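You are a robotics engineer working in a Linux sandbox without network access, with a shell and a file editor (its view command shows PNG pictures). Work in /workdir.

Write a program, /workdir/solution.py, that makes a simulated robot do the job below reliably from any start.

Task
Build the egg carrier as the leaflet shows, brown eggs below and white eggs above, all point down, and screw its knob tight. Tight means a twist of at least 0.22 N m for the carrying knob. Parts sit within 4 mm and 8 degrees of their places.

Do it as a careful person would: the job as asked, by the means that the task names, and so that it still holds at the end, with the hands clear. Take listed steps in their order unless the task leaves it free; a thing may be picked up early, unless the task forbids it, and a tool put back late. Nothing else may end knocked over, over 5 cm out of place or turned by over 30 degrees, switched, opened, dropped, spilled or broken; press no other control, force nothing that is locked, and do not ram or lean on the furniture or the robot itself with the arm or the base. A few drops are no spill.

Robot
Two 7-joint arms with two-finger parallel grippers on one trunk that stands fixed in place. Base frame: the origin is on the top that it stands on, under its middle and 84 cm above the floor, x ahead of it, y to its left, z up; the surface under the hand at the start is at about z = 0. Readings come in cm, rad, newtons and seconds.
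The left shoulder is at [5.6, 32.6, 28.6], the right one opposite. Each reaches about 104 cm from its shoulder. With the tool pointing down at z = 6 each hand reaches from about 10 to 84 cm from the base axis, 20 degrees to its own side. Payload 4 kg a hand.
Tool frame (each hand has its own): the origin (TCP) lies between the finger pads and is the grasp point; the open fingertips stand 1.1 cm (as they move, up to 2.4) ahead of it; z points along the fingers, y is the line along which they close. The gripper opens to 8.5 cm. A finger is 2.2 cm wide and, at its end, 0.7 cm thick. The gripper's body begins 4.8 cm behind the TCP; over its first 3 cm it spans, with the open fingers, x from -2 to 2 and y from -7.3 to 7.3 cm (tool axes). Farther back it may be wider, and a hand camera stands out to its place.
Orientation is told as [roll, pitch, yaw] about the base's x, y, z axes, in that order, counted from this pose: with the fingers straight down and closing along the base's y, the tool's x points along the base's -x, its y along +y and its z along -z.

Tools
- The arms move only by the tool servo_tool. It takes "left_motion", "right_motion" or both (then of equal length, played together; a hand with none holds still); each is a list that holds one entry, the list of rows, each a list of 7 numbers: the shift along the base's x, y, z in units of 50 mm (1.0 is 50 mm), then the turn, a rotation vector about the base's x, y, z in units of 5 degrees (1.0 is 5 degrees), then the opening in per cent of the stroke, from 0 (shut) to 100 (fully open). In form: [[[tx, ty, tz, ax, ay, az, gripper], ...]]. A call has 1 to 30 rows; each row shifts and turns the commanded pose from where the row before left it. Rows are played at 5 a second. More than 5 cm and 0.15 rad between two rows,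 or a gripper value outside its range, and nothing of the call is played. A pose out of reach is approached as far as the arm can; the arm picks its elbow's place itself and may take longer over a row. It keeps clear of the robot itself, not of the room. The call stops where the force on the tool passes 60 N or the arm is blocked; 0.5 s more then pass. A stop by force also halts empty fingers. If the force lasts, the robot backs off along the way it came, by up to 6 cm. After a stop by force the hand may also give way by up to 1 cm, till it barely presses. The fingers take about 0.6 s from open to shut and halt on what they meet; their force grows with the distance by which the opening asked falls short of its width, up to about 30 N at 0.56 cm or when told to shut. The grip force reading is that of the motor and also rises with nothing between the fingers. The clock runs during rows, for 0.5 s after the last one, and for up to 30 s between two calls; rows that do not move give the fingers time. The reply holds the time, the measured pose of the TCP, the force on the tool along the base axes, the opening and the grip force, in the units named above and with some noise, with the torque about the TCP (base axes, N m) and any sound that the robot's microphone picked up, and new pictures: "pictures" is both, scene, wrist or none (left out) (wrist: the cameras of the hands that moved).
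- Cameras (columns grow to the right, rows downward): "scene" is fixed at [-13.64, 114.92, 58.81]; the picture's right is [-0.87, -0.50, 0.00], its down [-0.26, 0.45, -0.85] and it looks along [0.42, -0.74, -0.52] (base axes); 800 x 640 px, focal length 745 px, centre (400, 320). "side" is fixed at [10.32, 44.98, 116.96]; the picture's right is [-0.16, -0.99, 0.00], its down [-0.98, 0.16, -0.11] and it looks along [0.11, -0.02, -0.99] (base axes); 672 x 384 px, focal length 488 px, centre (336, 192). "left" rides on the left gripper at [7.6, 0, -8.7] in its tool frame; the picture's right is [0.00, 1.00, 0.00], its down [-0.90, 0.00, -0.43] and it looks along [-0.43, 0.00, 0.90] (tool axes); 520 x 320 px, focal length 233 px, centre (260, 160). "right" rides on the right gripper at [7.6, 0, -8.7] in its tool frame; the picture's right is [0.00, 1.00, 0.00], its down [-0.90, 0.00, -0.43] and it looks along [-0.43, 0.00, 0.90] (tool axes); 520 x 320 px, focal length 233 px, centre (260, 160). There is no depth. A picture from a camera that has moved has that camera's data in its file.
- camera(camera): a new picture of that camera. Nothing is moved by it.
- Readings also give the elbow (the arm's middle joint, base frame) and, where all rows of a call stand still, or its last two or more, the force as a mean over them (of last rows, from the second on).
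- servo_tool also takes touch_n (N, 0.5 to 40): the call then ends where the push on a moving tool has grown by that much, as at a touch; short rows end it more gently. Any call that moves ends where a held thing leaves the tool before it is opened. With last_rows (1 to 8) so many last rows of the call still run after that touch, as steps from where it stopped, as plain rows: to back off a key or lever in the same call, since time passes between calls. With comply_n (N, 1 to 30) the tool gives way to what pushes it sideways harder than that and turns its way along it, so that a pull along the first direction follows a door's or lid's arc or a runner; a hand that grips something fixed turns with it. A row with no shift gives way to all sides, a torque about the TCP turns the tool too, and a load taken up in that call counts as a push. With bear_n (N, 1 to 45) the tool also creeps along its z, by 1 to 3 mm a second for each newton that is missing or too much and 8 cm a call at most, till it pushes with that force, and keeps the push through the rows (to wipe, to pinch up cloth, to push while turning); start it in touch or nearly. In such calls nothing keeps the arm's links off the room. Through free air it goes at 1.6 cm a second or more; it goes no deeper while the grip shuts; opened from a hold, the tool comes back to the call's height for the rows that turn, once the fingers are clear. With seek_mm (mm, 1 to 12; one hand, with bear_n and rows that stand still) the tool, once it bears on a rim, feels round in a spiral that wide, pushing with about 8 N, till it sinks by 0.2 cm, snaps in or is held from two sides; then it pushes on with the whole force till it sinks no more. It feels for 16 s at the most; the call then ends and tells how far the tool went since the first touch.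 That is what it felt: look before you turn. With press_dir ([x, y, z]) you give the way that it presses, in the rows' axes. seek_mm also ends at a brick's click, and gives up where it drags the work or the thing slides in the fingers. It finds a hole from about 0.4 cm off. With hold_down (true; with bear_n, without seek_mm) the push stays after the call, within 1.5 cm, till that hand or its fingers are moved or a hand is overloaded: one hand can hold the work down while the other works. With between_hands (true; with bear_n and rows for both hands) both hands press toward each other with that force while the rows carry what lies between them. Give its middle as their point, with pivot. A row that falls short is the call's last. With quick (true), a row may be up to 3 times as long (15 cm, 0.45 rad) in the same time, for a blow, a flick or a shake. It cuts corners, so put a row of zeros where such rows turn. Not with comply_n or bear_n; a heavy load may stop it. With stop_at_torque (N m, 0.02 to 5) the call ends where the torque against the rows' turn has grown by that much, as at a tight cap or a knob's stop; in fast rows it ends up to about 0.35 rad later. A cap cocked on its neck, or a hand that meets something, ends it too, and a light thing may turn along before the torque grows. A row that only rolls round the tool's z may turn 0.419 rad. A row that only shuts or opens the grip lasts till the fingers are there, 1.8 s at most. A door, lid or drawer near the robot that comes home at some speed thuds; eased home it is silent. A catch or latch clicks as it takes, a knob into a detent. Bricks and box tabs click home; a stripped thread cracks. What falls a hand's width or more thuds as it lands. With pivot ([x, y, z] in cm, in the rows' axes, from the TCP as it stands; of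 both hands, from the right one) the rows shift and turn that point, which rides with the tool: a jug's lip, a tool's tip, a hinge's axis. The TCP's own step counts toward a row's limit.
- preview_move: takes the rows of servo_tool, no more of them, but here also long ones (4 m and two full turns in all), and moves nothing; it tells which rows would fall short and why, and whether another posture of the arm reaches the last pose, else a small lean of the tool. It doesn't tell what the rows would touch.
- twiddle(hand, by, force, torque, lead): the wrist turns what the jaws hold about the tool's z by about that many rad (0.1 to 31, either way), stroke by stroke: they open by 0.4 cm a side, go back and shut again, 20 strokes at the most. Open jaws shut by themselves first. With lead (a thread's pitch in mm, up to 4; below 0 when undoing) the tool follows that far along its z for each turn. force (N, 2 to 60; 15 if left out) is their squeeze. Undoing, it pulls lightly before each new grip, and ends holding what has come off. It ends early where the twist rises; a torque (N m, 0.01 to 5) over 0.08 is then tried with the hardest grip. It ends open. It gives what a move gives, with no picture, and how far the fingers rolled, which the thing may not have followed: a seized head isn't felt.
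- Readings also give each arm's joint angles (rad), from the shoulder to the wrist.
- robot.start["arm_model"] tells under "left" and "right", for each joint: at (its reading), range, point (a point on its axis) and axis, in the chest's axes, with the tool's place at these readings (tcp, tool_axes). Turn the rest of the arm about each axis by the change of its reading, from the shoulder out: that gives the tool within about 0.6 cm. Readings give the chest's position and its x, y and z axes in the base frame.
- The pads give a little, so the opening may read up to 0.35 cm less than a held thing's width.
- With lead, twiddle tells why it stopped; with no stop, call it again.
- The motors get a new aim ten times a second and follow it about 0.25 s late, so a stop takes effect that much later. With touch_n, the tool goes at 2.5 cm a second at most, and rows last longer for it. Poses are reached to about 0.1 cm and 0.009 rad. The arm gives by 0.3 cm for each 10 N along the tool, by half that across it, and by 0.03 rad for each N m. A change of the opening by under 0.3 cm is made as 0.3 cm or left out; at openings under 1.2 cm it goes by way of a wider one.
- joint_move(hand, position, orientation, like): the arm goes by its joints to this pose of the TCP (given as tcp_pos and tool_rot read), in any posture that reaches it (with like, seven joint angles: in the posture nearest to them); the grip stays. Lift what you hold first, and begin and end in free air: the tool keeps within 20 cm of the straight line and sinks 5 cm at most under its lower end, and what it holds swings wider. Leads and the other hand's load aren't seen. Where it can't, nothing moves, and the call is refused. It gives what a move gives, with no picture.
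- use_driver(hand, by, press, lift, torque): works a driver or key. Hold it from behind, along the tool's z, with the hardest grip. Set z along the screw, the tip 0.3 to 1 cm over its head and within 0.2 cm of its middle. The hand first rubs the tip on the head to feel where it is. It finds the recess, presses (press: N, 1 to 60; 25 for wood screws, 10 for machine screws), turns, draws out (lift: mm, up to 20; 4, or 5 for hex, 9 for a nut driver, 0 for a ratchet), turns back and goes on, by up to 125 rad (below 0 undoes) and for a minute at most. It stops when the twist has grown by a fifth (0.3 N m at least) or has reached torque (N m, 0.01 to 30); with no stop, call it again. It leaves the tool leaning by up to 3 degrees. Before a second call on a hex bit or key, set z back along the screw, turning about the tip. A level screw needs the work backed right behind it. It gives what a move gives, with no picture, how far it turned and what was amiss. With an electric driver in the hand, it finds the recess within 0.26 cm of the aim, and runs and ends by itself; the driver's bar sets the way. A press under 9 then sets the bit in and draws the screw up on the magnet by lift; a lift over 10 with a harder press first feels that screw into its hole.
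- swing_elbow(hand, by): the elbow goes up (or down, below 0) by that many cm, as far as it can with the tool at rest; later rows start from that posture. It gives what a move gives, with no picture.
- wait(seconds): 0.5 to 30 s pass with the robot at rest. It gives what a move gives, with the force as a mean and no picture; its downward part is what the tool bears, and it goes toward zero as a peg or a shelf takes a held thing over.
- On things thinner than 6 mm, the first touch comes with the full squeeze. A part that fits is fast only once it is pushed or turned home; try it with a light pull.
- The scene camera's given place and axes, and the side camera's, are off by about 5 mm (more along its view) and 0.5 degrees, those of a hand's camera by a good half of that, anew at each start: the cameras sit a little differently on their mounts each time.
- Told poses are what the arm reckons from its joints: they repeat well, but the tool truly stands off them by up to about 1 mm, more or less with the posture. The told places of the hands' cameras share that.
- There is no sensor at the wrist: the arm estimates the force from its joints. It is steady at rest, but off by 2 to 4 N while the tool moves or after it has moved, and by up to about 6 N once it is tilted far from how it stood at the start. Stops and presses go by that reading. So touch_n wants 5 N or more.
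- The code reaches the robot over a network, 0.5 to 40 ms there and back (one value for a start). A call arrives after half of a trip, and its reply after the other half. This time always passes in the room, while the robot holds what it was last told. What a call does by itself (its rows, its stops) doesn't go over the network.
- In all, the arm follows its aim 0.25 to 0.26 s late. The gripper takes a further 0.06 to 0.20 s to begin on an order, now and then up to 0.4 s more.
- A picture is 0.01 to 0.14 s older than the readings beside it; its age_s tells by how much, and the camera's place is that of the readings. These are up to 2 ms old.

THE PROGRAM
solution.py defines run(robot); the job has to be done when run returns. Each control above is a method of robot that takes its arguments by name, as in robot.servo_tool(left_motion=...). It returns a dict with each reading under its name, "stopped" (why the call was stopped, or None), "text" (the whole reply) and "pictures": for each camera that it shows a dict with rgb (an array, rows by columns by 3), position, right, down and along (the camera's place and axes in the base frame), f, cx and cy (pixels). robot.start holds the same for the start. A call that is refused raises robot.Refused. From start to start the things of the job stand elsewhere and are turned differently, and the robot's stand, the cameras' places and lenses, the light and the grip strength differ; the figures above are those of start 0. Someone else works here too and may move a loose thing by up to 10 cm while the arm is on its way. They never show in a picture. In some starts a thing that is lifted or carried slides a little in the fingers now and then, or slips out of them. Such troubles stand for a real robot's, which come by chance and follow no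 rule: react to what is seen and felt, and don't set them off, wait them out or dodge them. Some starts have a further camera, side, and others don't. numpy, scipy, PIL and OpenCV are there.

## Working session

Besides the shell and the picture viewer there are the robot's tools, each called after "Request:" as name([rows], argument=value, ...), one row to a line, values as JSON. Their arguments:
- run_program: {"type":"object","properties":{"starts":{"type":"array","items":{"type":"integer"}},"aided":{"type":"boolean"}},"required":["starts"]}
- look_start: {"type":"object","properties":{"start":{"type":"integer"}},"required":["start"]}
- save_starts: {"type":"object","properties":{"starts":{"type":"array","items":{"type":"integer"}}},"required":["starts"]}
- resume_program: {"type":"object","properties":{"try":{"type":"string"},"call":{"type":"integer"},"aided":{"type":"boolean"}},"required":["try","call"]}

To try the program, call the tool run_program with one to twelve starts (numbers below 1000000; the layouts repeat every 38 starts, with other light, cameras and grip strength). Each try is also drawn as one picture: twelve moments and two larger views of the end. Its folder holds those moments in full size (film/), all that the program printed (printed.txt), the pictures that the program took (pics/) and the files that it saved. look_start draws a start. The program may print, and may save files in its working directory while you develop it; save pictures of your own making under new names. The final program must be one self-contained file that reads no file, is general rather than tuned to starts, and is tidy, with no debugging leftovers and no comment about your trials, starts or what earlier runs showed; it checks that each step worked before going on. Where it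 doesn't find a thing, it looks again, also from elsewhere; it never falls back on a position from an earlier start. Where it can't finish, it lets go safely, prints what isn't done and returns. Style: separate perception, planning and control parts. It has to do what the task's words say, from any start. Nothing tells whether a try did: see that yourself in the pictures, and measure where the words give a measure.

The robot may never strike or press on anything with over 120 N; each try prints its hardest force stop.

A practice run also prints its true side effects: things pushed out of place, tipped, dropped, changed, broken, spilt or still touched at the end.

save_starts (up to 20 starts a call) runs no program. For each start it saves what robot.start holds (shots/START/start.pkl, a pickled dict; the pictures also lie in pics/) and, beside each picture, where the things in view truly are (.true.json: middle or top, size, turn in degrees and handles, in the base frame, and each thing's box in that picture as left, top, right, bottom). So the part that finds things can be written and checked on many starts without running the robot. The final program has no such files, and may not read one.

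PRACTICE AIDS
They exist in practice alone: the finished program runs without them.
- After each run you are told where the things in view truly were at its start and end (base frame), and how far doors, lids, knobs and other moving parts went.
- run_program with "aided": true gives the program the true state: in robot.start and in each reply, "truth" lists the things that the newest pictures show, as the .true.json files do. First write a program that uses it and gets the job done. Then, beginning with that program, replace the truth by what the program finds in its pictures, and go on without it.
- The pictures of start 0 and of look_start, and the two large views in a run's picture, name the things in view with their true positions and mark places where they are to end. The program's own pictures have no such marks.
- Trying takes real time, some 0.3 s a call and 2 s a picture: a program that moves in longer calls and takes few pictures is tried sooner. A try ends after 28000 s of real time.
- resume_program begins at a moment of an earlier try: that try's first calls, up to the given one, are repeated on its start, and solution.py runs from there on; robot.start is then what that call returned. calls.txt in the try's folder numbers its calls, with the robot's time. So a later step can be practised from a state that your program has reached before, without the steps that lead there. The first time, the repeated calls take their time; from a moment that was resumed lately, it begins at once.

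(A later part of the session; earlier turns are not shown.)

```bash
cd /workdir; cat src/c_robot.py src/e1_space.py
```

```text
# =============================================================================
# Models: the robot
# =============================================================================

FULL_OPENING = 8.53
CAMERA_AT = np.array([7.6, 0.0, -8.7])
CAMERA_AXES = np.stack([Y, unit([-0.90, 0.0, -0.43]), unit([-0.43, 0.0, 0.90])], 1)     # right, down, along


def finger_advance(opening):
    """How much farther ahead the fingers stand at this opening than when fully open."""
    return np.sqrt(5.75 ** 2 - (3.7 - (FULL_OPENING - opening) / 2) ** 2) - 4.4


def finger_tip(opening):
    return 1.1 + finger_advance(opening)


def finger_pads(opening):
    """Points on the two finger ends, in the tool frame."""
    tip, inner = finger_tip(opening), opening / 2
    return np.array([(x, side * y, tip - back, 0.0) for side in (-1, 1) for y in (inner, inner + 0.75)
                     for x in (-1.1, 0.0, 1.1) for back in (0.0, 0.9, 1.9, 3.0)])


def hand_balls(opening):
    """Balls (x, y, z, radius) that cover the hand behind its finger ends, in the tool frame."""
    advance, half = finger_advance(opening), opening / 2
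    knuckle = np.array([half + 2.45, advance - 4.0])
    crank = np.array([6.2 - 0.21 * (FULL_OPENING - opening) / 2, -8.7 + 0.55 * (FULL_OPENING - opening) / 2])
    joint, pivot = np.array([half + 0.8, advance - 3.3]), np.array([1.3, -7.7])
    links = [(np.array([half + 0.7, advance - 1.6]), 0.6, 0.6), (joint, 1.3, 0.7)]
    links += [(joint + (pivot - joint) * t, 1.35, 0.65) for t in (0.25, 0.5, 0.75, 1.0)]
    links += [((joint + knuckle) / 2, 0.6, 0.8)]
    links += [(knuckle + (crank - knuckle) * t, 0.6, 0.85) for t in (0.0, 0.33, 0.67, 1.0)]
    balls = [(x * wide, side * y, z, r) for (y, z), wide, r in links for side in (-1, 1) for x in (-1, 1)]
    balls += [(0, y, -8.2, 1.9) for y in (-2.3, 0, 2.3)] + [(0, y, -6.5, 1.75) for y in (-1.0, 1.0)]
    balls += [(x, y, -11.0, 1.2) for x, y, _ in circle(2.7, n=10)]
    balls += [(0, 0, z, 4.0) for z in (-14.0, -16.5, -19.0, -22.0)] + [(0, 0, -26.0, 5.0)]
    balls += [(-4.95, y, z, 0.75) for y in (-0.8, 0.0, 0.8) for z in (-8.95, -10.5, -12.1)]      # plug
    balls += [(-3.8, 0, -9.3, 1.1), (5.2, 0, -11.3, 1.0), (8.2, 0, -9.9, 2.1)]                   # camera
    balls += [(5.6, y, -15.0, 1.9) for y in (-3.2, -1.1, 1.1, 3.2)]
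    return np.array(balls, float)


def hand_body(opening):
    return np.vstack([finger_pads(opening), hand_balls(opening)])


def hand_in_sight(opening):
    """Small balls that fill what a hand's camera sees of the hand."""
    tip, links = finger_tip(opening), hand_balls(opening)[:44]
    fingers = [(x, side * (opening / 2 + out), tip - back, 0.42) for side in (-1, 1)
               for x in np.linspace(-0.75, 0.75, 5) for back in np.arange(0.35, 3.8, 0.35)
               for out in (0.4, 0.5 + 0.25 * back)]
    return np.vstack([fingers, links, links[-16:] * (1, 1.1, 1, 1) + (0.4, 0, -0.6, 0)])


HAND_ROUGH = np.array([(0, 0, -1.0, 3.5), (0, 4.0, -5.5, 3.2), (0, -4.0, -5.5, 3.2), (0, 0, -11.0, 4.0),
                       (7.0, 0, -10.5, 3.0), (0, 0, -17.0, 4.5)])


def carried(balls, p, R):
    """Balls given in the tool frame, for the tool poses p, R: centres (n, m, 3)."""
    return p[:, None] + balls[:, :3] @ np.swapaxes(R, 1, 2)


class Chain:
    """Kinematics of one arm, for many postures at once."""

    LINK_BALLS = [(1, 3, 0.3, 5.8), (1, 3, 0.5, 5.6), (1, 3, 0.7, 5.8), (1, 3, 0.86, 6.0), (1, 3, 1.0, 6.8),
                  (3, 5, 0.22, 6.0), (3, 5, 0.42, 5.0), (3, 5, 0.62, 4.8), (3, 5, 0.82, 5.2), (3, 5, 1.0, 5.7)]

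    def __init__(self, model, chest):
        R, shift, points, axes = np.eye(3), np.zeros(3), [], []
        for point, axis, at in zip(np.array(model["point"]), model["axis"], model["at"]):
            points.append(R @ point + shift)
            axes.append(R @ axis)
            back = turn(-at * unit(axis))
            shift, R = shift + R @ (point - back @ point), R @ back
        points.append(R @ model["tcp"] + shift)
        self.base = points[0] + chest
        self.links = np.diff(points, axis=0)
        self.signs = np.sign(np.sum(axes, axis=1))
        self.low, self.high = np.array(model["range"]).T
        rise = self.links[:, 2]
        self.shoulder = self.base + rise[0] * UP
        self.upper, self.fore, self.hand = rise[1:3].sum(), rise[3:5].sum(), rise[5:7].sum()

    def frames(self, q):
        """Tool position, tool orientation, and a point and the direction of each joint's axis."""
        q = np.atleast_2d(q) * self.signs
        cos, sin = np.cos(q)[..., None], np.sin(q)[..., None]
        x, y, z, p = (np.tile(v, (len(q), 1)) for v in (X, Y, UP, self.base))
        points, axes = [], []
        for i, link in enumerate(self.links):
            c, s = cos[:, i], sin[:, i]
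            points.append(p)
            axes.append((y if i % 2 else z) * self.signs[i])
            if i % 2:
                z, x = c * z + s * x, c * x - s * z
            else:
                x, y = c * x + s * y, c * y - s * x
            p = p + x * link[0] + y * link[1] + z * link[2]
        return p, np.stack([-x, -y, z], 2), np.stack(points, 1), np.stack(axes, 1)

    def link_balls(self, points):
        centres = [points[:, a] + (points[:, b] - points[:, a]) * t for a, b, t, _ in self.LINK_BALLS]
        return np.stack(centres, 1), np.array([ball[3] for ball in self.LINK_BALLS])

    def track(self, q, p, R, steps=2):
        """Least joint motion from q to the poses p, R, as the servo does it; also the miss."""
        for step in range(steps + 1):
            now, axes_now, points, axes = self.frames(q)
            error = np.hstack([(p - now) / 100, 0.5 * np.cross(axes_now, R, axis=-2).sum(-1)])
            if step == steps:
                return q, length(error * [100, 100, 100, 30, 30, 30])
            J = np.concatenate([np.cross(axes, now[:, None] - points) / 100, axes], 2)
            gram = np.swapaxes(J, 1, 2) @ J + 1e-5 * np.eye(6)
            q = q + np.clip((J @ np.linalg.solve(gram, error[..., None]))[..., 0], -0.4, 0.4)

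    def slack(self, q):
        """How far the nearest joint is from its end, in rad."""
        return np.minimum(q - self.low, self.high - q).min(-1)

    def postures(self, p, R, swivels=(-70, -45, -20, 0, 20, 45, 70), slack=0.04):
        """All postures with the elbow at these swivel angles (0 is up) that reach the poses.
        Returns the index of the pose and the joint angles of each."""
        reach = p - self.hand * R[:, :, 2] - self.shoulder
        span = length(reach)
        index = np.repeat(np.flatnonzero((span > 23) & (span < self.upper + self.fore - 1.0)), len(swivels))
        swivel = np.radians(np.resize(swivels, len(index)))[:, None]
        span, along = span[index, None], unit(reach[index])
        aside = unit(np.cross(along, UP))
        out = np.cos(swivel) * np.cross(aside, along) + np.sin(swivel) * aside
        cos = (self.upper ** 2 + span ** 2 - self.fore ** 2) / (2 * self.upper * span)
        upper = cos * along + np.sqrt(1 - cos ** 2) * out
        fore = unit(span * along - self.upper * upper)
        hinge = unit(np.cross(upper, fore))
        first = np.stack([np.cross(hinge, upper), hinge, upper], 2)
        second = np.stack([np.cross(hinge, fore), hinge, fore], 1) @ (R[index] * [-1, -1, 1])
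        bend = np.radians(angle(upper, fore))[:, None]
        q = np.vstack([np.hstack([a, bend, b]) for a in self._euler(first) for b in self._euler(second)])
        q, index = (q * self.signs + np.pi) % (2 * np.pi) - np.pi, np.tile(index, 4)
        near = self.slack(q) > -0.05
        q, index = q[near], index[near]
        if len(q):
            q, miss = self.track(q, p[index], R[index], steps=3)
            good = (miss < 0.03) & (self.slack(q) > slack)
            q, index = q[good], index[good]
        return index, q

    @staticmethod
    def _euler(R):
        angles = np.stack([np.arctan2(R[:, 1, 2], R[:, 0, 2]), np.arccos(np.clip(R[:, 2, 2], -1, 1)),
                           np.arctan2(R[:, 2, 1], -R[:, 2, 0])], 1)
        return angles, angles * [1, -1, 1] + [np.pi, 0, np.pi]


CAMERA_MAST = [bar((-2, 0, 0), (-2, 0, 13), 6.0, 0.8), box((-13.5, -3.5, 10), (8.5, 6.5, 16), 0.8),
               bar((-1.5, 0, 13), (-22, 0, 100), 2.5, 1.5)]


def column(chain):
    """An arm's pedestal and shoulder."""
    x, y, z = chain.shoulder
    return [bar((x, y, 0), (x, y, z - 7), 4.8, 0.3), box((x - 6.5, y - 3, 0), (x, y + 3, 10), 0.3),
            Solid("egg", chain.shoulder - UP, (6.8, 6.8, 8.0), berth=0.3)]


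def arm_solids(chain, q):
    """An arm at rest, as an obstacle for the other one."""
    p, R, points, _ = (a[0] for a in chain.frames(q))
    overhang = 6 * unit(points[3] - points[1]), 5 * unit(points[5] - points[3])
    return column(chain) + [bar(points[1], points[3] + overhang[0], 6.5, 1.5),
                            bar(points[3], points[5] + overhang[1], 6.0, 1.5),
                            bar(points[5], p - 12 * R[:, 2], 5.0, 1.5),
                            Solid("box", p + R @ (3, 0, -7), (7.0, 7.3, 9.5), R, 1.5)]
# =============================================================================
# Planning: room to move
# =============================================================================

JOINT_COST = np.array([1.0, 1.0, 0.8, 0.8, 0.4, 0.5, 0.25])
JOINT_SWEEP = np.array([60.0, 70.0, 50.0, 55.0, 30.0, 32.0, 10.0])   # cm of motion per rad, at most


def joint_distance(a, b):
    return length((a - b) * JOINT_COST)


class Space:
    """The room that one arm has among a set of solids."""

    def __init__(self, chain, solids):
        self.chain = chain
        self.room = Obstacles(solids)
        self.own = Obstacles(column(chain))

    def hand_gap(self, p, R, balls, limit=3.0):
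        """Clearance of the balls that ride with the tool, at each of the poses."""
        centres = carried(balls, p, R)
        return np.minimum(self.room.clearance(centres, balls[:, 3], limit),
                          self.own.clearance(centres, balls[:, 3], limit))

    def arm_gap(self, q):
        """Clearance of the links from the room, and of the arm from itself, in each posture."""
        p, R, points, _ = self.chain.frames(q)
        centres, radii = self.chain.link_balls(points)
        hand = carried(HAND_ROUGH, p, R)
        upper = length(hand[:, :, None] - centres[:, None, :5]) - HAND_ROUGH[:, 3:] - radii[:5]
        return np.min([self.room.clearance(centres, radii), self.own.clearance(centres[:, 7:], radii[7:]),
                       upper.min((1, 2))], 0)

    def gap(self, q, balls):
        p, R, _, _ = self.chain.frames(q)
        return np.minimum(self.hand_gap(p, R, balls), self.arm_gap(q))

    def follow(self, q, poses):
        """Plays tool poses from the postures q as the servo would.  Returns the last postures
        and, for each, the least room for the links and the least slack of the joints."""
        gap, slack = self.arm_gap(q), self.chain.slack(q)
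        for p, R in poses:
            q, miss = self.chain.track(q, p, R)
            gap = np.minimum(gap, self.arm_gap(q))
            slack = np.minimum(slack, np.where(miss < 0.05, self.chain.slack(q), -1.0))
        return q, gap, slack


class Router:
    """Finds a way between two postures that is made of a few straight joint motions."""

    def __init__(self, space, balls, start, goal, margin):
        self.space, self.balls, self.margin = space, balls, margin
        self.ends = np.array([start, goal])
        self.end_gaps = space.gap(self.ends, balls) - 0.15
        self.rng = np.random.default_rng(0)

    def way(self, tries):
        """The postures to go through after the start, or None.  Grows a tree from each end."""
        start, goal = self.ends
        if self._advance(start, goal) is goal:
            return [goal]
        trees = [[(start,)], [(goal,)]]
        for n, aim in enumerate(self._aims(tries)):
            side = n % 2
            reached = self._grow(trees[side], aim, 1.2)
            met = reached and self._grow(trees[1 - side], reached[-1], np.inf)
            if met and met[-1] is reached[-1]:
                way = list(reached + met[-2::-1])
                return self._straighten(way[::-1] if side else way)[1:]
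        return None

    def _free(self, q):
        eased = self.end_gaps + 0.12 * (np.abs(q[:, None] - self.ends) @ JOINT_SWEEP)
        return self.space.gap(q, self.balls) >= np.minimum(eased.min(1), self.margin)

    def _advance(self, a, b):
        """How far the arm gets from a toward b: b itself, a posture on the way, or None."""
        q = np.linspace(a, b, 3 + int(np.abs(b - a) @ JOINT_SWEEP / 3.5))
        for first in range(1, len(q), 24):
            free = self._free(q[first:first + 24])
            if not free.all():
                last = int(0.8 * (first + np.argmin(free) - 1))
                return q[last] if last > 1 else None
        return b

    def _grow(self, tree, aim, stride):
        far = joint_distance(np.array([branch[-1] for branch in tree]), aim)
        branch = tree[np.argmin(far)]
        if far.min() > stride:
            aim = branch[-1] + (aim - branch[-1]) * stride / far.min()
        end = self._advance(branch[-1], aim)
        if end is not None:
            tree.append(branch + (end,))
            return tree[-1]
        return None

    def _aims(self, n):
        """Postures to grow toward: the ends with the hand drawn back, then ones round the direct way."""
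        chain, rng, (start, goal) = self.space.chain, self.rng, self.ends
        q = np.tile(self.ends, (n // 2, 1))
        p, R, _, _ = chain.frames(q)
        back = rng.uniform(3, 18, (n, 1)) * UP - rng.uniform(0, 8, (n, 1)) * R[:, :, 2] - rng.uniform(0, 9, (n, 1)) * X
        drawn = chain.track(q, p + back + rng.normal(0, 2, (n, 3)), R, steps=4)[0]
        between = start + (goal - start) * rng.uniform(-0.1, 1.1, (n, 1))
        between += rng.normal(0, 1, (n, 7)) * np.minimum(0.25 + 0.006 * np.arange(n), 1.3)[:, None]
        aims = np.where((rng.random(n) < 0.1 + 0.9 ** np.arange(n))[:, None], drawn, between)
        return np.clip(aims, chain.low + 0.1, chain.high - 0.1)

    def _straighten(self, way):
        def passable(*stops):
            return all(self._advance(a, b) is b for a, b in zip(stops, stops[1:]))

        for share in (0.6, 0.5, 0.3, 0.0):
            i = 0
            while i < len(way) - 2:
                far = next((j for j in range(len(way) - 1, i + 1, -1) if passable(way[i], way[j])), i + 1)
                way, i = way[:i + 1] + way[far:], i + 1
            for i in range(1, len(way) - 1 if share else 0):
                before, after = way[i - 1], way[i + 1]
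                split = joint_distance(before, way[i]) / (joint_distance(before, way[i]) + joint_distance(way[i], after))
                pull = share * (before + split * (after - before) - way[i])
                for joints in (np.ones(7), np.arange(7) == 6, np.arange(7) >= 4, np.arange(7) % 2 == 0):
                    if passable(before, way[i] + pull * joints, after):
                        way[i] = way[i] + pull * joints
                        break
        return way


def route(space, balls, start, goal):
    """A way with a wide berth if there is one, else with a narrow one."""
    if space.gap(goal[None], balls)[0] < -0.3:
        return None
    for margin, tries in ((2.2, 120), (1.0, 400)):
        way = Router(space, balls, start, goal, margin).way(tries)
        if way is not None:
            return way
    return None


def awkwardness(chain, q):
    """A cost for postures near a joint's end or with the upper arm or forearm wound far round."""
    wound = np.maximum(np.abs(q[:, 2]) - 1.5, 0) + np.maximum(np.abs(q[:, 4]) - 1.7, 0)
    return 1.5 * wound + 6 * np.maximum(0.3 - chain.slack(q), 0)


def good_postures(space, now, p, R, costs, balls, count=4):
    """The cheapest free postures that reach one of the poses, counting the way there."""
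    free = np.flatnonzero(space.hand_gap(p, R, balls) > 2.0)
    index, q = space.chain.postures(p[free], R[free], slack=0.12)
    if not len(q):
        return []
    gap = space.arm_gap(q)
    cost = costs[free][index] + joint_distance(q, now) + awkwardness(space.chain, q) + (3 - gap)
    chosen = []
    for posture in q[gap > 1.5][np.argsort(cost[gap > 1.5])]:
        if len(chosen) < count and all(joint_distance(posture, other) > 0.5 for other in chosen):
            chosen.append(posture)
    return chosen


def plan_rest(space, now, balls):
    """Postures in which an arm stands aside, out to its own side."""
    ahead, aside, height, heading = grid((8, 16), (14, 22), (6, 10, 16), np.arange(0, 360, 30))
    shoulder = space.chain.shoulder
    p = shoulder + np.stack([ahead, np.sign(shoulder[1]) * aside, height], 1)
    return good_postures(space, now, p, tool_axes(heading, 0 * heading), -aside / 4, balls)


def plan_look(space, now, balls, room, targets, distance, steepest, earlier):
    """Postures in which the hand camera shows the targets, from other sides than the earlier views
    and, if it can be, looking down no more steeply than given, in degrees."""
    heading, tilt, far = grid(np.arange(0, 360, 30), (-45, -30, -15, 0, 15, 30, 45), (0.85, 1.0, 1.25))
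    R = tool_axes(heading, tilt)
    eyes = targets.mean(0) - distance * far[:, None] * (R @ CAMERA_AXES @ unit([0, -0.15, 1]))
    sight = targets - eyes[:, None]
    x, y, z = np.moveaxis(sight @ R @ CAMERA_AXES, -1, 0)
    worth = np.where((np.abs(x) < z) & (y > -0.58 * z) & (y < np.where(np.abs(x) < 0.2 * z, 0.45, 0.1) * z), 1.0, 0.0)
    slope = 90 - angle(sight, -UP)
    worth *= np.minimum(1.25 * distance / length(sight), 1) * np.clip(np.minimum(slope / 36, 1 + (steepest - slope) / 45), 0, 1)
    novelty = np.full(worth.shape, 1.3)
    for view in earlier:
        apart = angle(sight, targets - view.eye) / 50 + angle(R @ Y, view.axes[:, 0])[:, None] / 450
        novelty = np.where(view.sees(targets, room), np.minimum(novelty, np.minimum(apart, 1)), novelty)
    for eye, row in zip(eyes, worth):
        row[row > 0] *= ~room.hide(targets[row > 0], eye)
    gain = (worth * novelty).mean(1)
    useful = gain > 0.05
    return good_postures(space, now, (eyes - R @ CAMERA_AT)[useful], R[useful], -9 * gain[useful], balls)
```

```bash
cd /workdir; cat src/e2_grasp.py src/f_arm.py
```

```text
# =============================================================================
# Planning: grasps
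# =============================================================================

RISE = 7.0              # the hand comes straight down from this far over a grasp
OVER_POST = 1.5         # and a part that goes on the post from this far over its top
STEEPEST = 64.0         # the most that the tool leans from the vertical, in degrees


@dataclass
class Grips:
    """Ways to hold a part, in the part's frame: tool orientations R (t, 3, 3) and, for each of them,
    tool positions p (t, n, 3) with their costs (t, n).  The fingers then stand the width apart."""
    R: np.ndarray
    p: np.ndarray
    cost: np.ndarray
    width: float

    @staticmethod
    def of(held, width):
        """The one grip by which a part, given in the tool frame, is held."""
        return Grips(held.R.T[None], -(held.p @ held.R)[None, None], np.zeros((1, 1)), width)

    def only(self, allowed):
        return replace(self, cost=np.where(allowed, self.cost, np.inf))


@cache
def square_grips(kind):
    """Grips that close squarely across the part's axis; they differ in tilt and in where the pads lie."""
    width, low, high = SHAPES[kind].grip
    holed, span = SHAPES[kind].hole_ring, 90 if kind.endswith("spacer") else 180
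    tilt, phase = grid(np.arange(-60, 61, 7.5) if holed else np.arange(-span, span, 7.5), (0, 15, 30, 45) if holed else (0,))
    R = tool_axes(phase, tilt)
    if low == high:
        aside, height = grid((-0.45, -0.2, 0, 0.2, 0.45), (low, low + 0.25))
    else:
        aside, height = grid((-0.66, -0.33, 0, 0.33, 0.66), np.arange(high + 0.1, max(low, -0.2), -0.33))
    middle = aside[:, None] * (spin(phase) @ X)[:, None] + height[:, None] * UP
    p = middle - (finger_tip(width) - 0.9) * R[:, None, :, 2]
    x, _, z = np.moveaxis((np.linspace(low, high, 24)[:, None] * UP - p[:, :, None]) @ R[:, None], -1, 0)
    inside = np.minimum(1.1 - np.abs(x), finger_tip(width) - z)
    hold = 2 * inside.max(-1) if low == high else (high - low) * (inside > 0.05).mean(-1)
    return Grips(R, p, np.where(hold > 0.95, 1.5 / np.maximum(hold, 0.95), np.inf), width)


def skew_grips(kind, skew):
    """Grips on an egg that close askew to its axis by so many degrees: enough to get it out of a corner."""
    shape, (side, tilt) = SHAPES[kind], grid((-1, 1), np.arange(-180, 180, 15))
    width = 2 * np.hypot(shape.radius * np.cos(np.radians(skew)), shape.half_height * np.sin(np.radians(skew)))
    R = turn(np.radians(skew * side)[:, None] * X) @ tool_axes(0 * tilt, tilt)
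    p = 0.15 * UP - (finger_tip(width) - 1.2) * R[:, None, :, 2]
    return Grips(R, p, np.full(p.shape[:2], 1.5 + skew / 90), width)


def twins(part):
    """The orientations in which a part looks the same as in its own."""
    if part.shape.hole_ring:
        return part.R @ spin(np.arange(0, 360, 60))
    level = spin(np.degrees(np.arctan2(part.axis[1], part.axis[0]))) @ turn(np.radians(part.lean) * Y)
    turns = (level if part.lean > 15 else upright_to(part.axis)) @ spin(np.arange(0, 360, 15))
    return np.vstack([turns, turns @ upright_to(-UP)]) if part.is_spacer else turns


@dataclass
class Grasp:
    """A tool pose at a part, with the posture from which the hand comes down to it, so far above."""
    p: np.ndarray
    R: np.ndarray
    q: np.ndarray
    rise: float
    width: float
    opening: float

    def following(self, start, end, with_holes=False):
        """This grasp moved along with a part from one pose to another.  A turn about the part's own
        axis counts only where its holes are to be followed."""
        Q = end.R @ start.R.T if with_holes else start.R @ upright_to(end.axis @ start.R) @ start.R.T
        return replace(self, p=end.p + Q @ (self.p - start.p), R=Q @ self.R)

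    def near(self, other):
        return length(self.p - other.p) < 0.35 and length(turn_between(self.R, other.R)) < 0.07


class Reach:
    """What it costs an arm to hold a part in one pose, for each grip and each twin of the pose.
    The hand, opened by the play, has to clear the space on its way down and up."""

    def __init__(self, space, now, part, grips, play, rise):
        self.chain, self.width, self.opening, self.rise = space.chain, grips.width, grips.width + play, rise
        frames = twins(part)
        self.R = frames @ grips.R[:, None]
        self.p = part.p + np.einsum("sij,tnj->tnsi", frames, grips.p)
        lean = angle(self.R[..., 2], -UP)
        self.costs = grips.cost[..., None] + np.where(lean < STEEPEST, (lean / 70) ** 2, np.inf)[:, None]
        self.q = np.zeros((*lean.shape, 7))
        self._rate_hand(space)
        self._rate_arm(space, now)

    def _rate_hand(self, space):
        pads = finger_pads(self.opening) + (0, 0, finger_tip(self.width) - finger_tip(self.opening), 0)
        body = hand_balls(self.opening)
        for balls, least, ample, lifts in ((pads, 0.1, 0.6, (0, 0.45, 1.3, 2.6)), (body[:44], 0.12, 1.0, (0, 1.5, 4)),
                                           (body[44:], 0.5, 2.0, (0, 3.5, self.rise))):
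            gap = np.full(self.costs.shape, ample)
            for lift in lifts:
                t, n, s = index = np.nonzero(np.isfinite(self.costs) & (gap > least))
                gap[index] = np.minimum(gap[index], space.hand_gap(self.p[index] + lift * UP, self.R[t, s], balls, ample))
            self.costs += np.where(gap > least, 0.6 * ample / np.maximum(gap, least) - 0.6, np.inf)

    def _rate_arm(self, space, now):
        t, s = np.nonzero(np.isfinite(self.costs).any(1))
        p, R = self.p[t, self.costs[t, :, s].argmin(1), s], self.R[t, s]
        index, q = self.chain.postures(p + self.rise * UP, R, swivels=(-75, -50, -25, 0, 25, 50, 75), slack=0.1)
        best = np.full(self.q.shape[:2], np.inf)
        if len(q):
            _, gap, slack = space.follow(q, [(p[index] + share * self.rise * UP, R[index]) for share in (0.5, 0.0)])
            cost = (0.3 * joint_distance(q, now) + 0.5 * awkwardness(self.chain, q) + 1.5 / np.maximum(gap, 0.1) - 0.5
                    + 8 * np.maximum(0.25 - slack, 0) + np.where((gap > 0.6) & (slack > 0.08), 0, np.inf))
            order = np.argsort(-cost)
            best[t[index[order]], s[index[order]]] = cost[order]
            self.q[t[index[order]], s[index[order]]] = q[order]
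        self.costs += best[:, None]

    @property
    def cost(self):
        """The cost of each grip."""
        return self.costs.min(2)

    def grasps(self, extra=0.0, count=4):
        """The cheapest grasps, each with another orientation; extra is a further cost for each grip."""
        costs = self.costs + np.asarray(extra)[..., None]
        for t, s in np.transpose(np.unravel_index(np.argsort(costs.min(1), axis=None)[:count], self.q.shape[:2])):
            n = np.argmin(costs[t, :, s])
            if np.isfinite(costs[t, n, s]):
                p, R = self.p[t, n, s], self.R[t, s]
                (q,), _ = self.chain.track(self.q[t, s][None], p + self.rise * UP, R)
                yield Grasp(p, R, q, self.rise, self.width, self.opening)


class Planner:
    """Plans how an arm, now in a given posture, gets a part to a goal: at once, or by way of
    stages where it sets the part down to take it anew.  fixtures are the solids beyond the world's."""

    GOOD_ENOUGH, STAGE_COST = 7.5, 2.0

    def __init__(self, world, chain, now, fixtures, part):
        self.world, self.chain, self.now, self.part = world, chain, now, part
        self.solids = world.solids([part]) + fixtures

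    def reach(self, pose, grips, placing):
        space = Space(self.chain, self.solids + ([] if placing else pose.solids()))
        play = (0.55 if placing else 0.9) if pose.is_egg else (0.8 if placing else 1.3)
        bottom = pose.p[2] - pose.drop()
        rise = max(RISE, LOW_LAYER + 1 - bottom)
        if self.world.on_post(pose):
            rise = self.world.post_top + OVER_POST - bottom
            if placing and pose.kind == "knob" and grips.cost.size > 1:
                grips = grips.only((angle(grips.R[:, :, 2], -UP) < 1)[:, None] & (length(grips.p[..., :2]) < 0.01))
        return Reach(space, self.now, pose, grips, play, rise)

    def transfer(self, goal):
        """The grasps to try on the part, and the pose to which it then goes; no grasps if there is no way."""
        grips = square_grips(goal.kind)
        final = self.reach(goal, grips, True).cost
        start = self.reach(self.part, grips.only(np.isfinite(final)), False)
        options = [((start.cost + final).min(), start, final, goal)]
        if options[0][0] > self.GOOD_ENOUGH:
            stages = self.stages()
            costs = np.array([self.reach(stage, grips, False).cost for stage in stages])
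            onward = (costs + final).min((1, 2)) + self.STAGE_COST
            onward = np.minimum(onward, ((costs[:, None] + costs).min((2, 3)) + onward).min(1) + self.STAGE_COST)
            for skew in (0, 22, 45, 68, 90) if goal.is_egg else (0,):
                held = skew_grips(goal.kind, skew) if skew else grips
                start = self.reach(self.part, held, False)
                if start.cost.min() + onward.min() + 1.5 < min(option[0] for option in options):
                    for stage, cost, rest in zip(stages, costs, onward):
                        cost = self.reach(stage, held.only(np.isfinite(start.cost)), True).cost if skew else cost
                        options.append(((start.cost + cost).min() + rest, start, cost, stage))
        log('  options', np.array(sorted(o[0] for o in options)[:4]))  # DEV
        total, start, extra, target = min(options, key=lambda option: option[0])
        return list(start.grasps(extra)) if np.isfinite(total) else [], target

    def free_spot(self):
        """The freest spot on the mat within easy reach."""
        world = self.world
        spots = world.spots(1.5)
        spots = spots[world.floor(spots) == MAT_TOP]
        edge = np.min(world.kitchen.mat.half[:2] - np.abs(spots - world.kitchen.mat.p)[:, :2], 1)
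        things = Obstacles([solid for solid in self.solids if solid.p[2] + solid.half[2] > MAT_TOP + 0.1])
        free = np.minimum(things.clearance(spots[:, None] + UP, np.zeros(1), 12.0), edge + 2) - self.part.shape.radius
        far = length((spots - self.chain.base)[:, :2])
        return spots[np.argmax(np.minimum(free, 6) - 0.08 * np.abs(far - 45) - 0.02 * length(spots - world.stand.p))]

    def stages(self):
        """Poses in which the part can be set down: on the mat, or in the tray."""
        world, kind, spot = self.world, self.part.kind, self.free_spot()
        turns = [] if self.part.is_egg else [self.part.R if self.part.lean < 3 else np.eye(3)]
        if not self.part.shape.hole_ring:
            lying = turn(np.radians(EGG_LYING if self.part.is_egg else 90) * Y)
            turns += list(spin(np.arange(0, 180 if self.part.is_spacer else 360, 60)) @ lying)
        poses = [Part(kind, spot + Part(kind, spot, R).drop() * UP, R) for R in turns]
        if self.part.is_egg:
            seats = world.tray.holes() + EGG_SEAT * UP
            others = np.array([part.p for part in world.parts() if part is not self.part and part is not world.tray])
            apart = np.sort(length(seats[:, None] - others), 1)
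            order = np.argsort(-np.minimum(apart[:, :3], 9).sum(1))
            poses += [Part(kind, seats[k]) for k in order if apart[k, 0] > 4.5][:3]
        return poses

    def hole_order(self, plate):
        """The plate's holes in opposite pairs, which keep it level; those hardest to reach come first,
        while they have no neighbours."""
        eggs = [Part(self.part.kind, hole + EGG_SEAT * UP) for hole in plate.holes()]
        bare, costs = self.solids, []
        for egg in eggs:
            self.solids = bare + [solid for other in eggs if other is not egg for solid in other.solids()]
            costs.append(self.reach(egg, square_grips(egg.kind), True).cost.min())
        self.solids = bare
        pairs = sorted(range(3), key=lambda k: -max(costs[k], costs[k + 3]))
        return [k for pair in pairs for k in (pair, pair + 3)]
# =============================================================================
# Control: one arm
# =============================================================================

EGG_SQUEEZE = 0.4       # an egg is held by asking for this much less than its width


class Lost(Exception):
    """A part isn't where it was thought to be, or has left the hand, near the given place."""

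    def __init__(self, place):
        super().__init__("a part was lost from sight")
        self.place = place


class Stuck(Exception):
    """The job cannot go on."""


def leg(start, end, step):
    """Tool poses on the straight way from one pose to another, at most step cm apart."""
    (p, R), (next_p, next_R) = start, end
    twist = turn_between(R, next_R)
    rows = int(max(length(next_p - p) / step, length(twist) / min(0.1, 0.15 * step))) + 1
    return [(p + t * (next_p - p), turn(t * twist) @ R) for t in np.arange(1, rows + 1) / rows]


class Arm:
    """One arm: its readings and its moves.  aim is the commanded pose of the tool, asked the commanded
    opening, and held the part in the fingers, in the tool frame."""

    def __init__(self, robot, side):
        self.robot, self.side = robot, side
        self.chain = Chain(robot.start["arm_model"][side], np.array(robot.start["chest position"]))
        self.mount, self.held = np.zeros(6), None
        self._note(robot.start)
        self.asked = self.width

    def _note(self, reply, aim=None):
        """Takes in a reply, and tells whether the tool got to the aim."""
        side = self.side
        CLOCK[:2] = reply["time_s"], CLOCK[1] + (reply is not self.robot.start)  # DEV
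        self.q, self.p = np.array(reply[f"{side}_joint angles"]), np.array(reply[f"{side}_tcp_pos"])
        self.R = Rotation.from_euler("xyz", reply[f"{side}_tool_rot"]).as_matrix() @ TOOL_DOWN
        self.width, self.torque = reply[f"{side}_gripper_width"], np.array(reply[f"{side}_torque"])
        self.stopped = reply.get("stopped")
        there = bool(aim) and not self.stopped and length(self.p - aim[0]) < 0.4 and length(turn_between(self.R, aim[1])) < 0.04
        self.aim = aim if there else (self.p, self.R)
        if not there and reply is not self.robot.start: log('    arm', self.p, aim and self.p - aim[0], 'F', reply[f"{side}_force"], 'T', self.torque, 'w', self.width, '|', str(self.stopped)[:130], '|', ' '.join(l for l in reply['text'].split('\n') if not l.startswith(('left_', 'right_', 'time_s', 'chest', 'stopped')))[:330])  # DEV
        if self.held is not None and not self._holds(self.held):
            log('  SLIPPED', self.p, self.width, self.stopped)  # DEV
            self.held = None
            raise Lost(self.p)
        return there

    def _holds(self, part):
        return self.width > max(self.asked + 0.12, part.shape.grip[0] - 0.5)

    def body(self):
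        """The balls of the hand and of what it holds."""
        balls = hand_body(self.width)
        return balls if self.held is None else np.vstack([balls, self.held.balls()])

    def solids(self):
        return arm_solids(self.chain, self.q)

    def picture(self):
        reply = self.robot.camera(camera=self.side)
        TRUTH[:] = reply.get('truth') or []; CLOCK[1] += 1; CLOCK[2] += 1  # DEV
        return reply["pictures"][self.side]

    def play(self, poses, **options):
        """Moves the tool through the poses, one a row.  Tells whether it got to the last; a call
        that gives way or bears down has no such goal."""
        for first in range(0, len(poses), 30):
            rows, (p, R) = [], self.aim
            for next_p, next_R in poses[first:first + 30]:
                step = np.hstack([(next_p - p) / 5, np.degrees(turn_between(R, next_R)) / 5])
                rows.append([*step.tolist(), float(np.clip(100 * self.asked / 8.5, 0, 100))])
                p, R = next_p, next_R
            reply = self.robot.servo_tool(**{f"{self.side}_motion": [rows]}, **options)
            if not self._note(reply, None if {"comply_n", "bear_n"} & set(options) else (p, R)):
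                return False
        return True

    def line(self, p, R=None, step=2.0, **options):
        """Moves the tool straight to a pose, by at most step cm a row."""
        return self.play(leg(self.aim, (p, self.aim[1] if R is None else R), step), **options)

    def lower(self, drop, slow, step=0.25, touch=7):
        """Goes down by the drop, the last stretch slowly, till it is stopped twice at one height by a
        touch.  Returns how much of the way is left."""
        end, R = self.aim[0] - drop * UP, self.aim[1]
        left = np.inf
        for _ in range(4):
            brake = end + np.clip(self.aim[0][2] - end[2], 0, slow) * UP, R
            if self.play(leg(self.aim, brake, 0.5) + leg(brake, (end, R), step), touch_n=touch):
                return 0.0
            before, left = left, self.p[2] - end[2]
            if before - left < 0.15 or left < 0.1:
                break
        return left

    def seek(self):
        """Feels round on a rim for the hole, and pushes on down into it."""
        self.play([self.aim] * 2, bear_n=8, seek_mm=4, press_dir=[0, 0, -1])

    def fingers(self, opening):
        self.asked = opening
        self.play([self.aim])

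    def grip(self, part, width):
        """Shuts the fingers on a part, lightly on an egg.  Tells whether they met it at about that width."""
        self.fingers(width - EGG_SQUEEZE if part.is_egg else 0.0)
        while part.is_egg and self.width < self.asked + 0.22 and self.asked > part.shape.grip[0] - 0.35:
            self.fingers(self.asked - 0.3)
        return self._holds(part) and self.width < width + 0.4

    def release(self, opening):
        self.held = None
        self.fingers(opening)

    def twiddle(self, by, torque, lead):
        """Turns what lies between the fingers, stroke by stroke.  They end open."""
        self.held = None
        self._note(self.robot.twiddle(hand=self.side, by=by, force=20, torque=torque, lead=lead))
        self.asked = self.width

    def swing(self, q, halvings=2):
        """Goes to a posture by the joints.  Where the robot refuses that, goes there in parts."""
        (p,), (R,), _, _ = self.chain.frames(q)
        try:
            reply = self.robot.joint_move(hand=self.side, position=p.tolist(), like=q.tolist(),
                                          orientation=Rotation.from_matrix(R @ TOOL_DOWN).as_euler("xyz").tolist())
        except self.robot.Refused as refusal:  # DEV
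            log('    refused', halvings, self.q, q, str(refusal)[:150])  # DEV
        #KEEP except self.robot.Refused:
            if halvings:
                return self.swing((self.q + q) / 2, halvings - 1) and self.swing(q, halvings - 1)
            way = np.linspace(self.q, q, 3 + int(np.abs(q - self.q) @ JOINT_SWEEP / 3 + np.abs(q - self.q).sum() / 0.12))
            return self.play(list(zip(*self.chain.frames(way[1:])[:2])))
        return self._note(reply, (p, R))
```

```bash
cd /workdir; cat src/g_rig.py src/i_job.py
```

```text
# =============================================================================
# Control: the robot in the scene
# =============================================================================

class Rig:
    """The two arms in the scene: the left one looks and works, the right one stands aside.  views
    are the pictures taken since a part last moved."""

    def __init__(self, robot):
        self.robot = robot
        self.arm, self.idle = Arm(robot, "left"), Arm(robot, "right")
        self.world, self.views = None, []

    def fixtures(self, arm):
        return CAMERA_MAST + (self.idle if arm is self.arm else self.arm).solids()

    def space(self, arm):
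        """Where an arm may travel: clear of all that is known, and above all that may lie about."""
        origin = self.world.kitchen.origin
        height = LOW_LAYER if self.world.stand else MAT_TOP + POST_LENGTH + 1.5
        return Space(arm.chain, self.world.solids() + self.fixtures(arm) + [box(origin + (-35, -70, -5), origin + (45, 33, height))])

    def planner(self, part):
        return Planner(self.world, self.arm.chain, self.arm.q, self.fixtures(self.arm), part)

    def room(self, *without):
        """What may hide the given parts from the hand camera."""
        held = [] if self.arm.held is None else self.arm.held.moved(self.arm.p, self.arm.R).solids()
        return Obstacles(self.world.solids(without) + held)

    def travel(self, postures, arm=None):
        """Takes an arm to the first of the postures that it can get to.  Returns its number, or None."""
        arm = arm or self.arm
        for number, q in enumerate(postures):
            way = route(self.space(arm), arm.body(), arm.q, q)
            if way is not None and all(arm.swing(stop) for stop in way):
                return number
            log('  no way', way and len(way), arm.q, q)  # DEV
        return None

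    def rest(self, arm):
        return self.travel(plan_rest(self.space(arm), arm.q, arm.body()), arm) is not None

    def snap(self):
        arm = self.arm
        view = View(arm.picture(), arm.mount, self.fixtures(arm) + arm.solids()[:-2], arm.width)
        self.views = self.views[-23:] + [view]
        print(json.dumps(dict(n=CLOCK[2], call=CLOCK[1], q=arm.q.tolist(), p=arm.p.tolist(), R=arm.R.tolist(), width=arm.width, held=arm.held and (arm.held.kind, arm.held.p.tolist(), arm.held.R.tolist()), truth=[(t['name'], t['centre'], t['tilt'], t['yaw']) for t in TRUTH])), file=open('snaps.txt', 'a'))  # DEV
        return view

    def look_at(self, targets, distance, times=1, steepest=90):
        """Takes pictures of the target points from about that far, each from a new side."""
        arm, views = self.arm, []
        room = Obstacles(self.world.solids() + self.fixtures(arm) + column(arm.chain))
        for _ in range(times):
            postures = plan_look(self.space(arm), arm.q, arm.body(), room, targets, distance, steepest, self.views)
            if self.travel(postures) is not None:
                views.append(self.snap())
        return views

    def look_round(self, parts, distance, times, steepest=60):
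        """Takes pictures of the parts from several sides."""
        sides = np.vstack([circle(1.0, 0.35, 6), UP])
        points = np.vstack([part.p + (min(part.shape.radius, 5) + 0.3) * sides * (1, 1, 0) + part.drop() * sides * UP for part in parts])
        return self.look_at(points, distance, times, steepest)


class Scout:
    """Looks for parts, and keeps the rig's world true to what it sees."""

    def __init__(self, rig):
        self.rig = rig

    def survey(self):
        """Finds the tray, the stand and the loose parts, and learns how the hand camera sits."""
        rig = self.rig
        rig.world = World(self._first_sight())
        rig.rest(rig.idle)
        for _ in range(3):
            self._sweep()
            if self._find_fixtures():
                break
        else:
            raise Stuck("the tray or the stand wasn't found")
        world = rig.world
        calibrate(world, rig.views, FAR_REACHES)
        rig.look_at(world.stand.at(np.vstack([circle(5.0, 0.6, 6), [(0, 0, 8), (0, 0, 14), (0, 0, 19)]])), 24, 2)
        for group in SEARCH_GROUPS:
            self._search(group)
            calibrate(world, rig.views, (0.4, 0.25, 0.15))
        log('mount', rig.arm.mount * (1, 1, 1, 57, 57, 57), 'missing', [k for k in set(BILL) if world.missing(k)])  # DEV
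        for part in world.parts(): log('   ', tell(part), support(part, rig.views, world.room(part)))  # DEV

    def _first_sight(self):
        """Roughly where the tray is, from the pictures at the start or, with the hand moved, from new ones."""
        rig, finds = self.rig, []
        pictures = rig.robot.start["pictures"]
        for aside in (12, -24, 12):
            views = [View(picture, np.zeros(6)) for picture in pictures.values()]
            finds += [(support(tray, [view], Obstacles([])), tray) for view in views for tray in [find_tray(view)] if tray]
            log('tray', [(round(float(s), 2), t.p) for s, t in finds])  # DEV
            if any(score > 0.3 for score, _ in finds):
                break
            rig.arm.line(rig.arm.p + aside * Y - 3 * X, touch_n=10)
            pictures = rig.robot.camera(camera="scene")["pictures"]
        if not finds:
            raise Stuck("the egg tray wasn't found")
        return max(finds, key=lambda find: find[0])[1]

    def _sweep(self):
        """Looks over the whole counter, there and back."""
        world = self.rig.world
        spots = world.spots(4.0) + 2 * UP
        for middle in (-4, -26, -50, -72, -72, -50, -26, -4):
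            self.rig.look_at(spots[np.abs(spots[:, 1] - world.tray.p[1] - middle) < 15], 33)

    def _find_fixtures(self):
        rig, room = self.rig, Obstacles([])
        tray = best_place("tray", rig.views, room, patch(rig.world.tray.p * (1, 1, 0) + MAT_TOP * UP, 5.6, 0.7))
        if tray:
            rig.world = world = World(tray)
            stand = best_place("stand", rig.views, world.room(), patch(world.kitchen.origin + MAT_TOP * UP, 7, 0.7))
            log('fixtures', tray.p, support(tray, rig.views, room), stand and (stand.p, support(stand, rig.views, world.room())))  # DEV
            world.stand = stand if stand and support(stand, rig.views, world.room()) > 0.2 else None
        return rig.world.stand is not None

    def _search(self, group, area=None):
        """Finds the group's missing parts in the views, with closer looks at what is in doubt."""
        rig = self.rig
        if any(map(rig.world.missing, group[0])):
            for doubt in detect(group, rig.views, rig.world, area)[:3]:
                if rig.world.missing(doubt.kind):
                    log('doubt', tell(doubt), support(doubt, rig.views, rig.world.room()))  # DEV
                    close = rig.look_round([doubt], 18 + doubt.shape.radius, 3)
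                    detect(group, close or rig.views, rig.world, (doubt.p, 3.0), lenience=0.08)

    def find(self, kinds, near=None):
        """Looks for the missing parts of these kinds: round a place, if one is given, then everywhere."""
        rig, world = self.rig, self.rig.world
        rig.views = []
        for area in ([] if near is None else [(near, 13.0), (near, 22.0)]) + [None, None]:
            if not any(map(world.missing, kinds)):
                break
            if area:
                spots = world.spots(3.0, area) + 2 * UP
                if not len(spots) or not rig.look_at(spots, 13 + area[1], 3):
                    continue
            else:
                self._sweep()
            self.drop_stale(world.loose, rig.views)
            known = list(world.loose)  # DEV
            for group in SEARCH_GROUPS:
                self._search(group, area)
            log('found', area and area[1], [tell(part) for part in world.loose if part not in known], 'missing', [k for k in set(BILL) if world.missing(k)])  # DEV

    def drop_stale(self, parts, views):
        """Forgets those of the parts that the views show to be gone, and returns them."""
        gone = [part for part in parts if presence(part, views, self.rig.room(part), 1.0) < GONE]
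        for part in gone:
            log('  GONE', tell(part), presence(part, views, self.rig.room(part), 1.0))  # DEV
            self.rig.world.forget(part)
        return gone

    def examine(self, part):
        """Measures a loose part anew, from close by."""
        rig, room = self.rig, self.rig.room(part)
        views = rig.look_round([part], 16 + part.shape.radius, 3)
        if views:
            seen = measure(part, views, room, rig.world)
            log('  examined', tell(seen), 'was', part.p, part.lean, 'presence', presence(seen, views, room), 'misfit', misfit(seen, views, room))  # DEV
            if presence(seen, views, room) < THERE:
                rig.world.forget(part)
                raise Lost(part.p)
            part.take_pose(seen)

    def inspect_tier(self):
        """Looks at the uppermost plate's eggs from several sides.  Those that don't sit well count
        as loose again, and those that are gone as missing."""
        rig, world = self.rig, self.rig.world
        tier = world.tier()
        views = rig.look_round(tier[1:], 21, 4, steepest=40)
        if views:
            world.turn_round_post(tier, turn_on_post(tier, views, [rig.room(part) for part in tier]))
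            for egg in tier[1:]:
                seen = as_built(egg, views, rig.room(egg))
                if seen is None or seen.lean > 7.0 or length(seen.p - egg.p) > 0.3:
                    world.forget(egg)
                    world.loose += [seen] if seen else []
# =============================================================================
# The job
# =============================================================================

class Job:
    """Goes through the leaflet's steps, and checks each before the next."""

    ATTEMPTS = 10

    def __init__(self, robot):
        self.rig = Rig(robot)
        self.scout = Scout(self.rig)
        self.handler = Handler(self.rig, self.scout)

    @property
    def world(self):
        return self.rig.world

    def build(self):
        if RESUME: restore(self)  # DEV
        else:  # DEV
            self.scout.survey()  # DEV
        #KEEP self.scout.survey()
        for kind, _ in groupby(BILL):
            if RESUME and resumed_past(self, kind): continue  # DEV
            if kind.endswith("egg"):
                self.fill_plate(kind)
            else:
                self.place(self.world.next_on_post(kind))
        self.rig.look_round(self.world.built[-3:], 26, 2)  # DEV
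        for part in self.world.built: as_built(part, self.rig.views, self.rig.room(part))  # DEV
        self.rig.rest(self.rig.arm)

    def fill_plate(self, kind):
        """Puts an egg in each hole of the uppermost plate, till all of them are seen to sit well."""
        world, plate = self.world, self.world.tier()[0]
        order = self.rig.planner(Part(kind, plate.p)).hole_order(plate)
        for _ in range(4):
            for hole in order:
                goal = Part(kind, plate.holes()[hole] + EGG_SEAT * UP)
                if all(length(part.p - goal.p) > 2 for part in world.built):
                    self.place(goal)
            self.scout.inspect_tier()
            if len(world.tier()) == 1 + len(order):
                return
        raise Stuck(f"the {kind}s don't all sit well")

    def place(self, goal):
        """Gets a part into its place in the carrier, whatever happens to it on the way."""
        for _ in range(self.ATTEMPTS):
            log('== PLACE', goal.kind, goal.p); checkpoint(self)  # DEV
            try:
                if self._move_toward(goal) and self._confirm(goal):
                    return
            except Lost as loss:
                log('  LOST', loss.place)  # DEV
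                self.handler.withdraw()
                if length((loss.place - goal.p)[:2]) < 4 and self.world.missing(goal.kind) and self._confirm(goal):
                    return
                self.scout.find(BILL, loss.place)
        raise Stuck(f"a {goal.kind} couldn't be put in its place")

    def _candidates(self, goal):
        """The loose parts that could go to the goal: one that is there already, then those that stand
        upright, the ones outside the tray first."""
        world = self.world
        return sorted((part for part in world.loose if part.kind == goal.kind),
                      key=lambda part: (length(part.p - goal.p) > 2, part.lean > 15,
                                        world.floor(part.p) > MAT_TOP, length(part.p - goal.p)))

    def _move_toward(self, goal):
        """Takes a part to the goal, or to a stage on its way there.  Tells whether it went to the goal."""
        if not self._candidates(goal):
            self.scout.find([goal.kind])
        if not self._candidates(goal):
            raise Stuck(f"a {goal.kind} wasn't found")
        for part in self._candidates(goal):
            if part.lean > 3:
                self.scout.examine(part)
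            grasps, target = self.rig.planner(part).transfer(goal)
            log('  take', tell(part), len(grasps), 'to', 'goal' if target is goal else tell(target))  # DEV
            if self.handler.pick(part, grasps):
                break
        else:
            raise Stuck(f"no {goal.kind} can be reached")
        if not any(self.handler.put(target) for _ in range(2)):
            raise Lost(self.handler.put_anywhere())
        if target is not goal:
            self.world.loose.append(target)
            if target.lean <= 3:
                self.scout.examine(target)
        return target is goal

    def _confirm(self, goal):
        """Looks whether the part is in its place, from other sides too if need be, and counts it in if so."""
        rig, room = self.rig, self.rig.room()
        for look in (lambda: [rig.snap()], lambda: rig.look_round([goal], 16 + goal.shape.radius, 2) or rig.views):
            seen = as_built(goal, look(), room)
            if seen and abs(seen.p[2] - goal.p[2]) < (0.7 if goal.is_egg else 0.33):
                self.world.built.append(goal)
                return True
        self.scout.find([goal.kind], goal.p)
        return False

    def give_up(self, reason):
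        """Lets go of what the hand holds, clears the work, and tells what is left to do."""
        try:
            self.handler.withdraw()
            if self.rig.arm.held is not None:
                self.handler.put_anywhere()
            if self.world:
                self.rig.rest(self.rig.arm)
        except (Lost, self.rig.robot.Refused):
            print("The hand couldn't be cleared as planned.")
        left = BILL[len(self.world.built):] if self.world else BILL
        print(f"Not finished: {reason}.  Still to be put in: {', '.join(left)}.")


def run(robot):
    if RESUME: robot.start.setdefault('arm_model', RESUME['arm_model']); robot.start.setdefault('chest position', RESUME['chest']); [robot.start.setdefault(k, v) for k, v in RESUME['readings'].items()]  # DEV
    job = Job(robot)
    try:
        job.build()
    except (Stuck, robot.Refused) as reason:
        job.give_up(reason)
```

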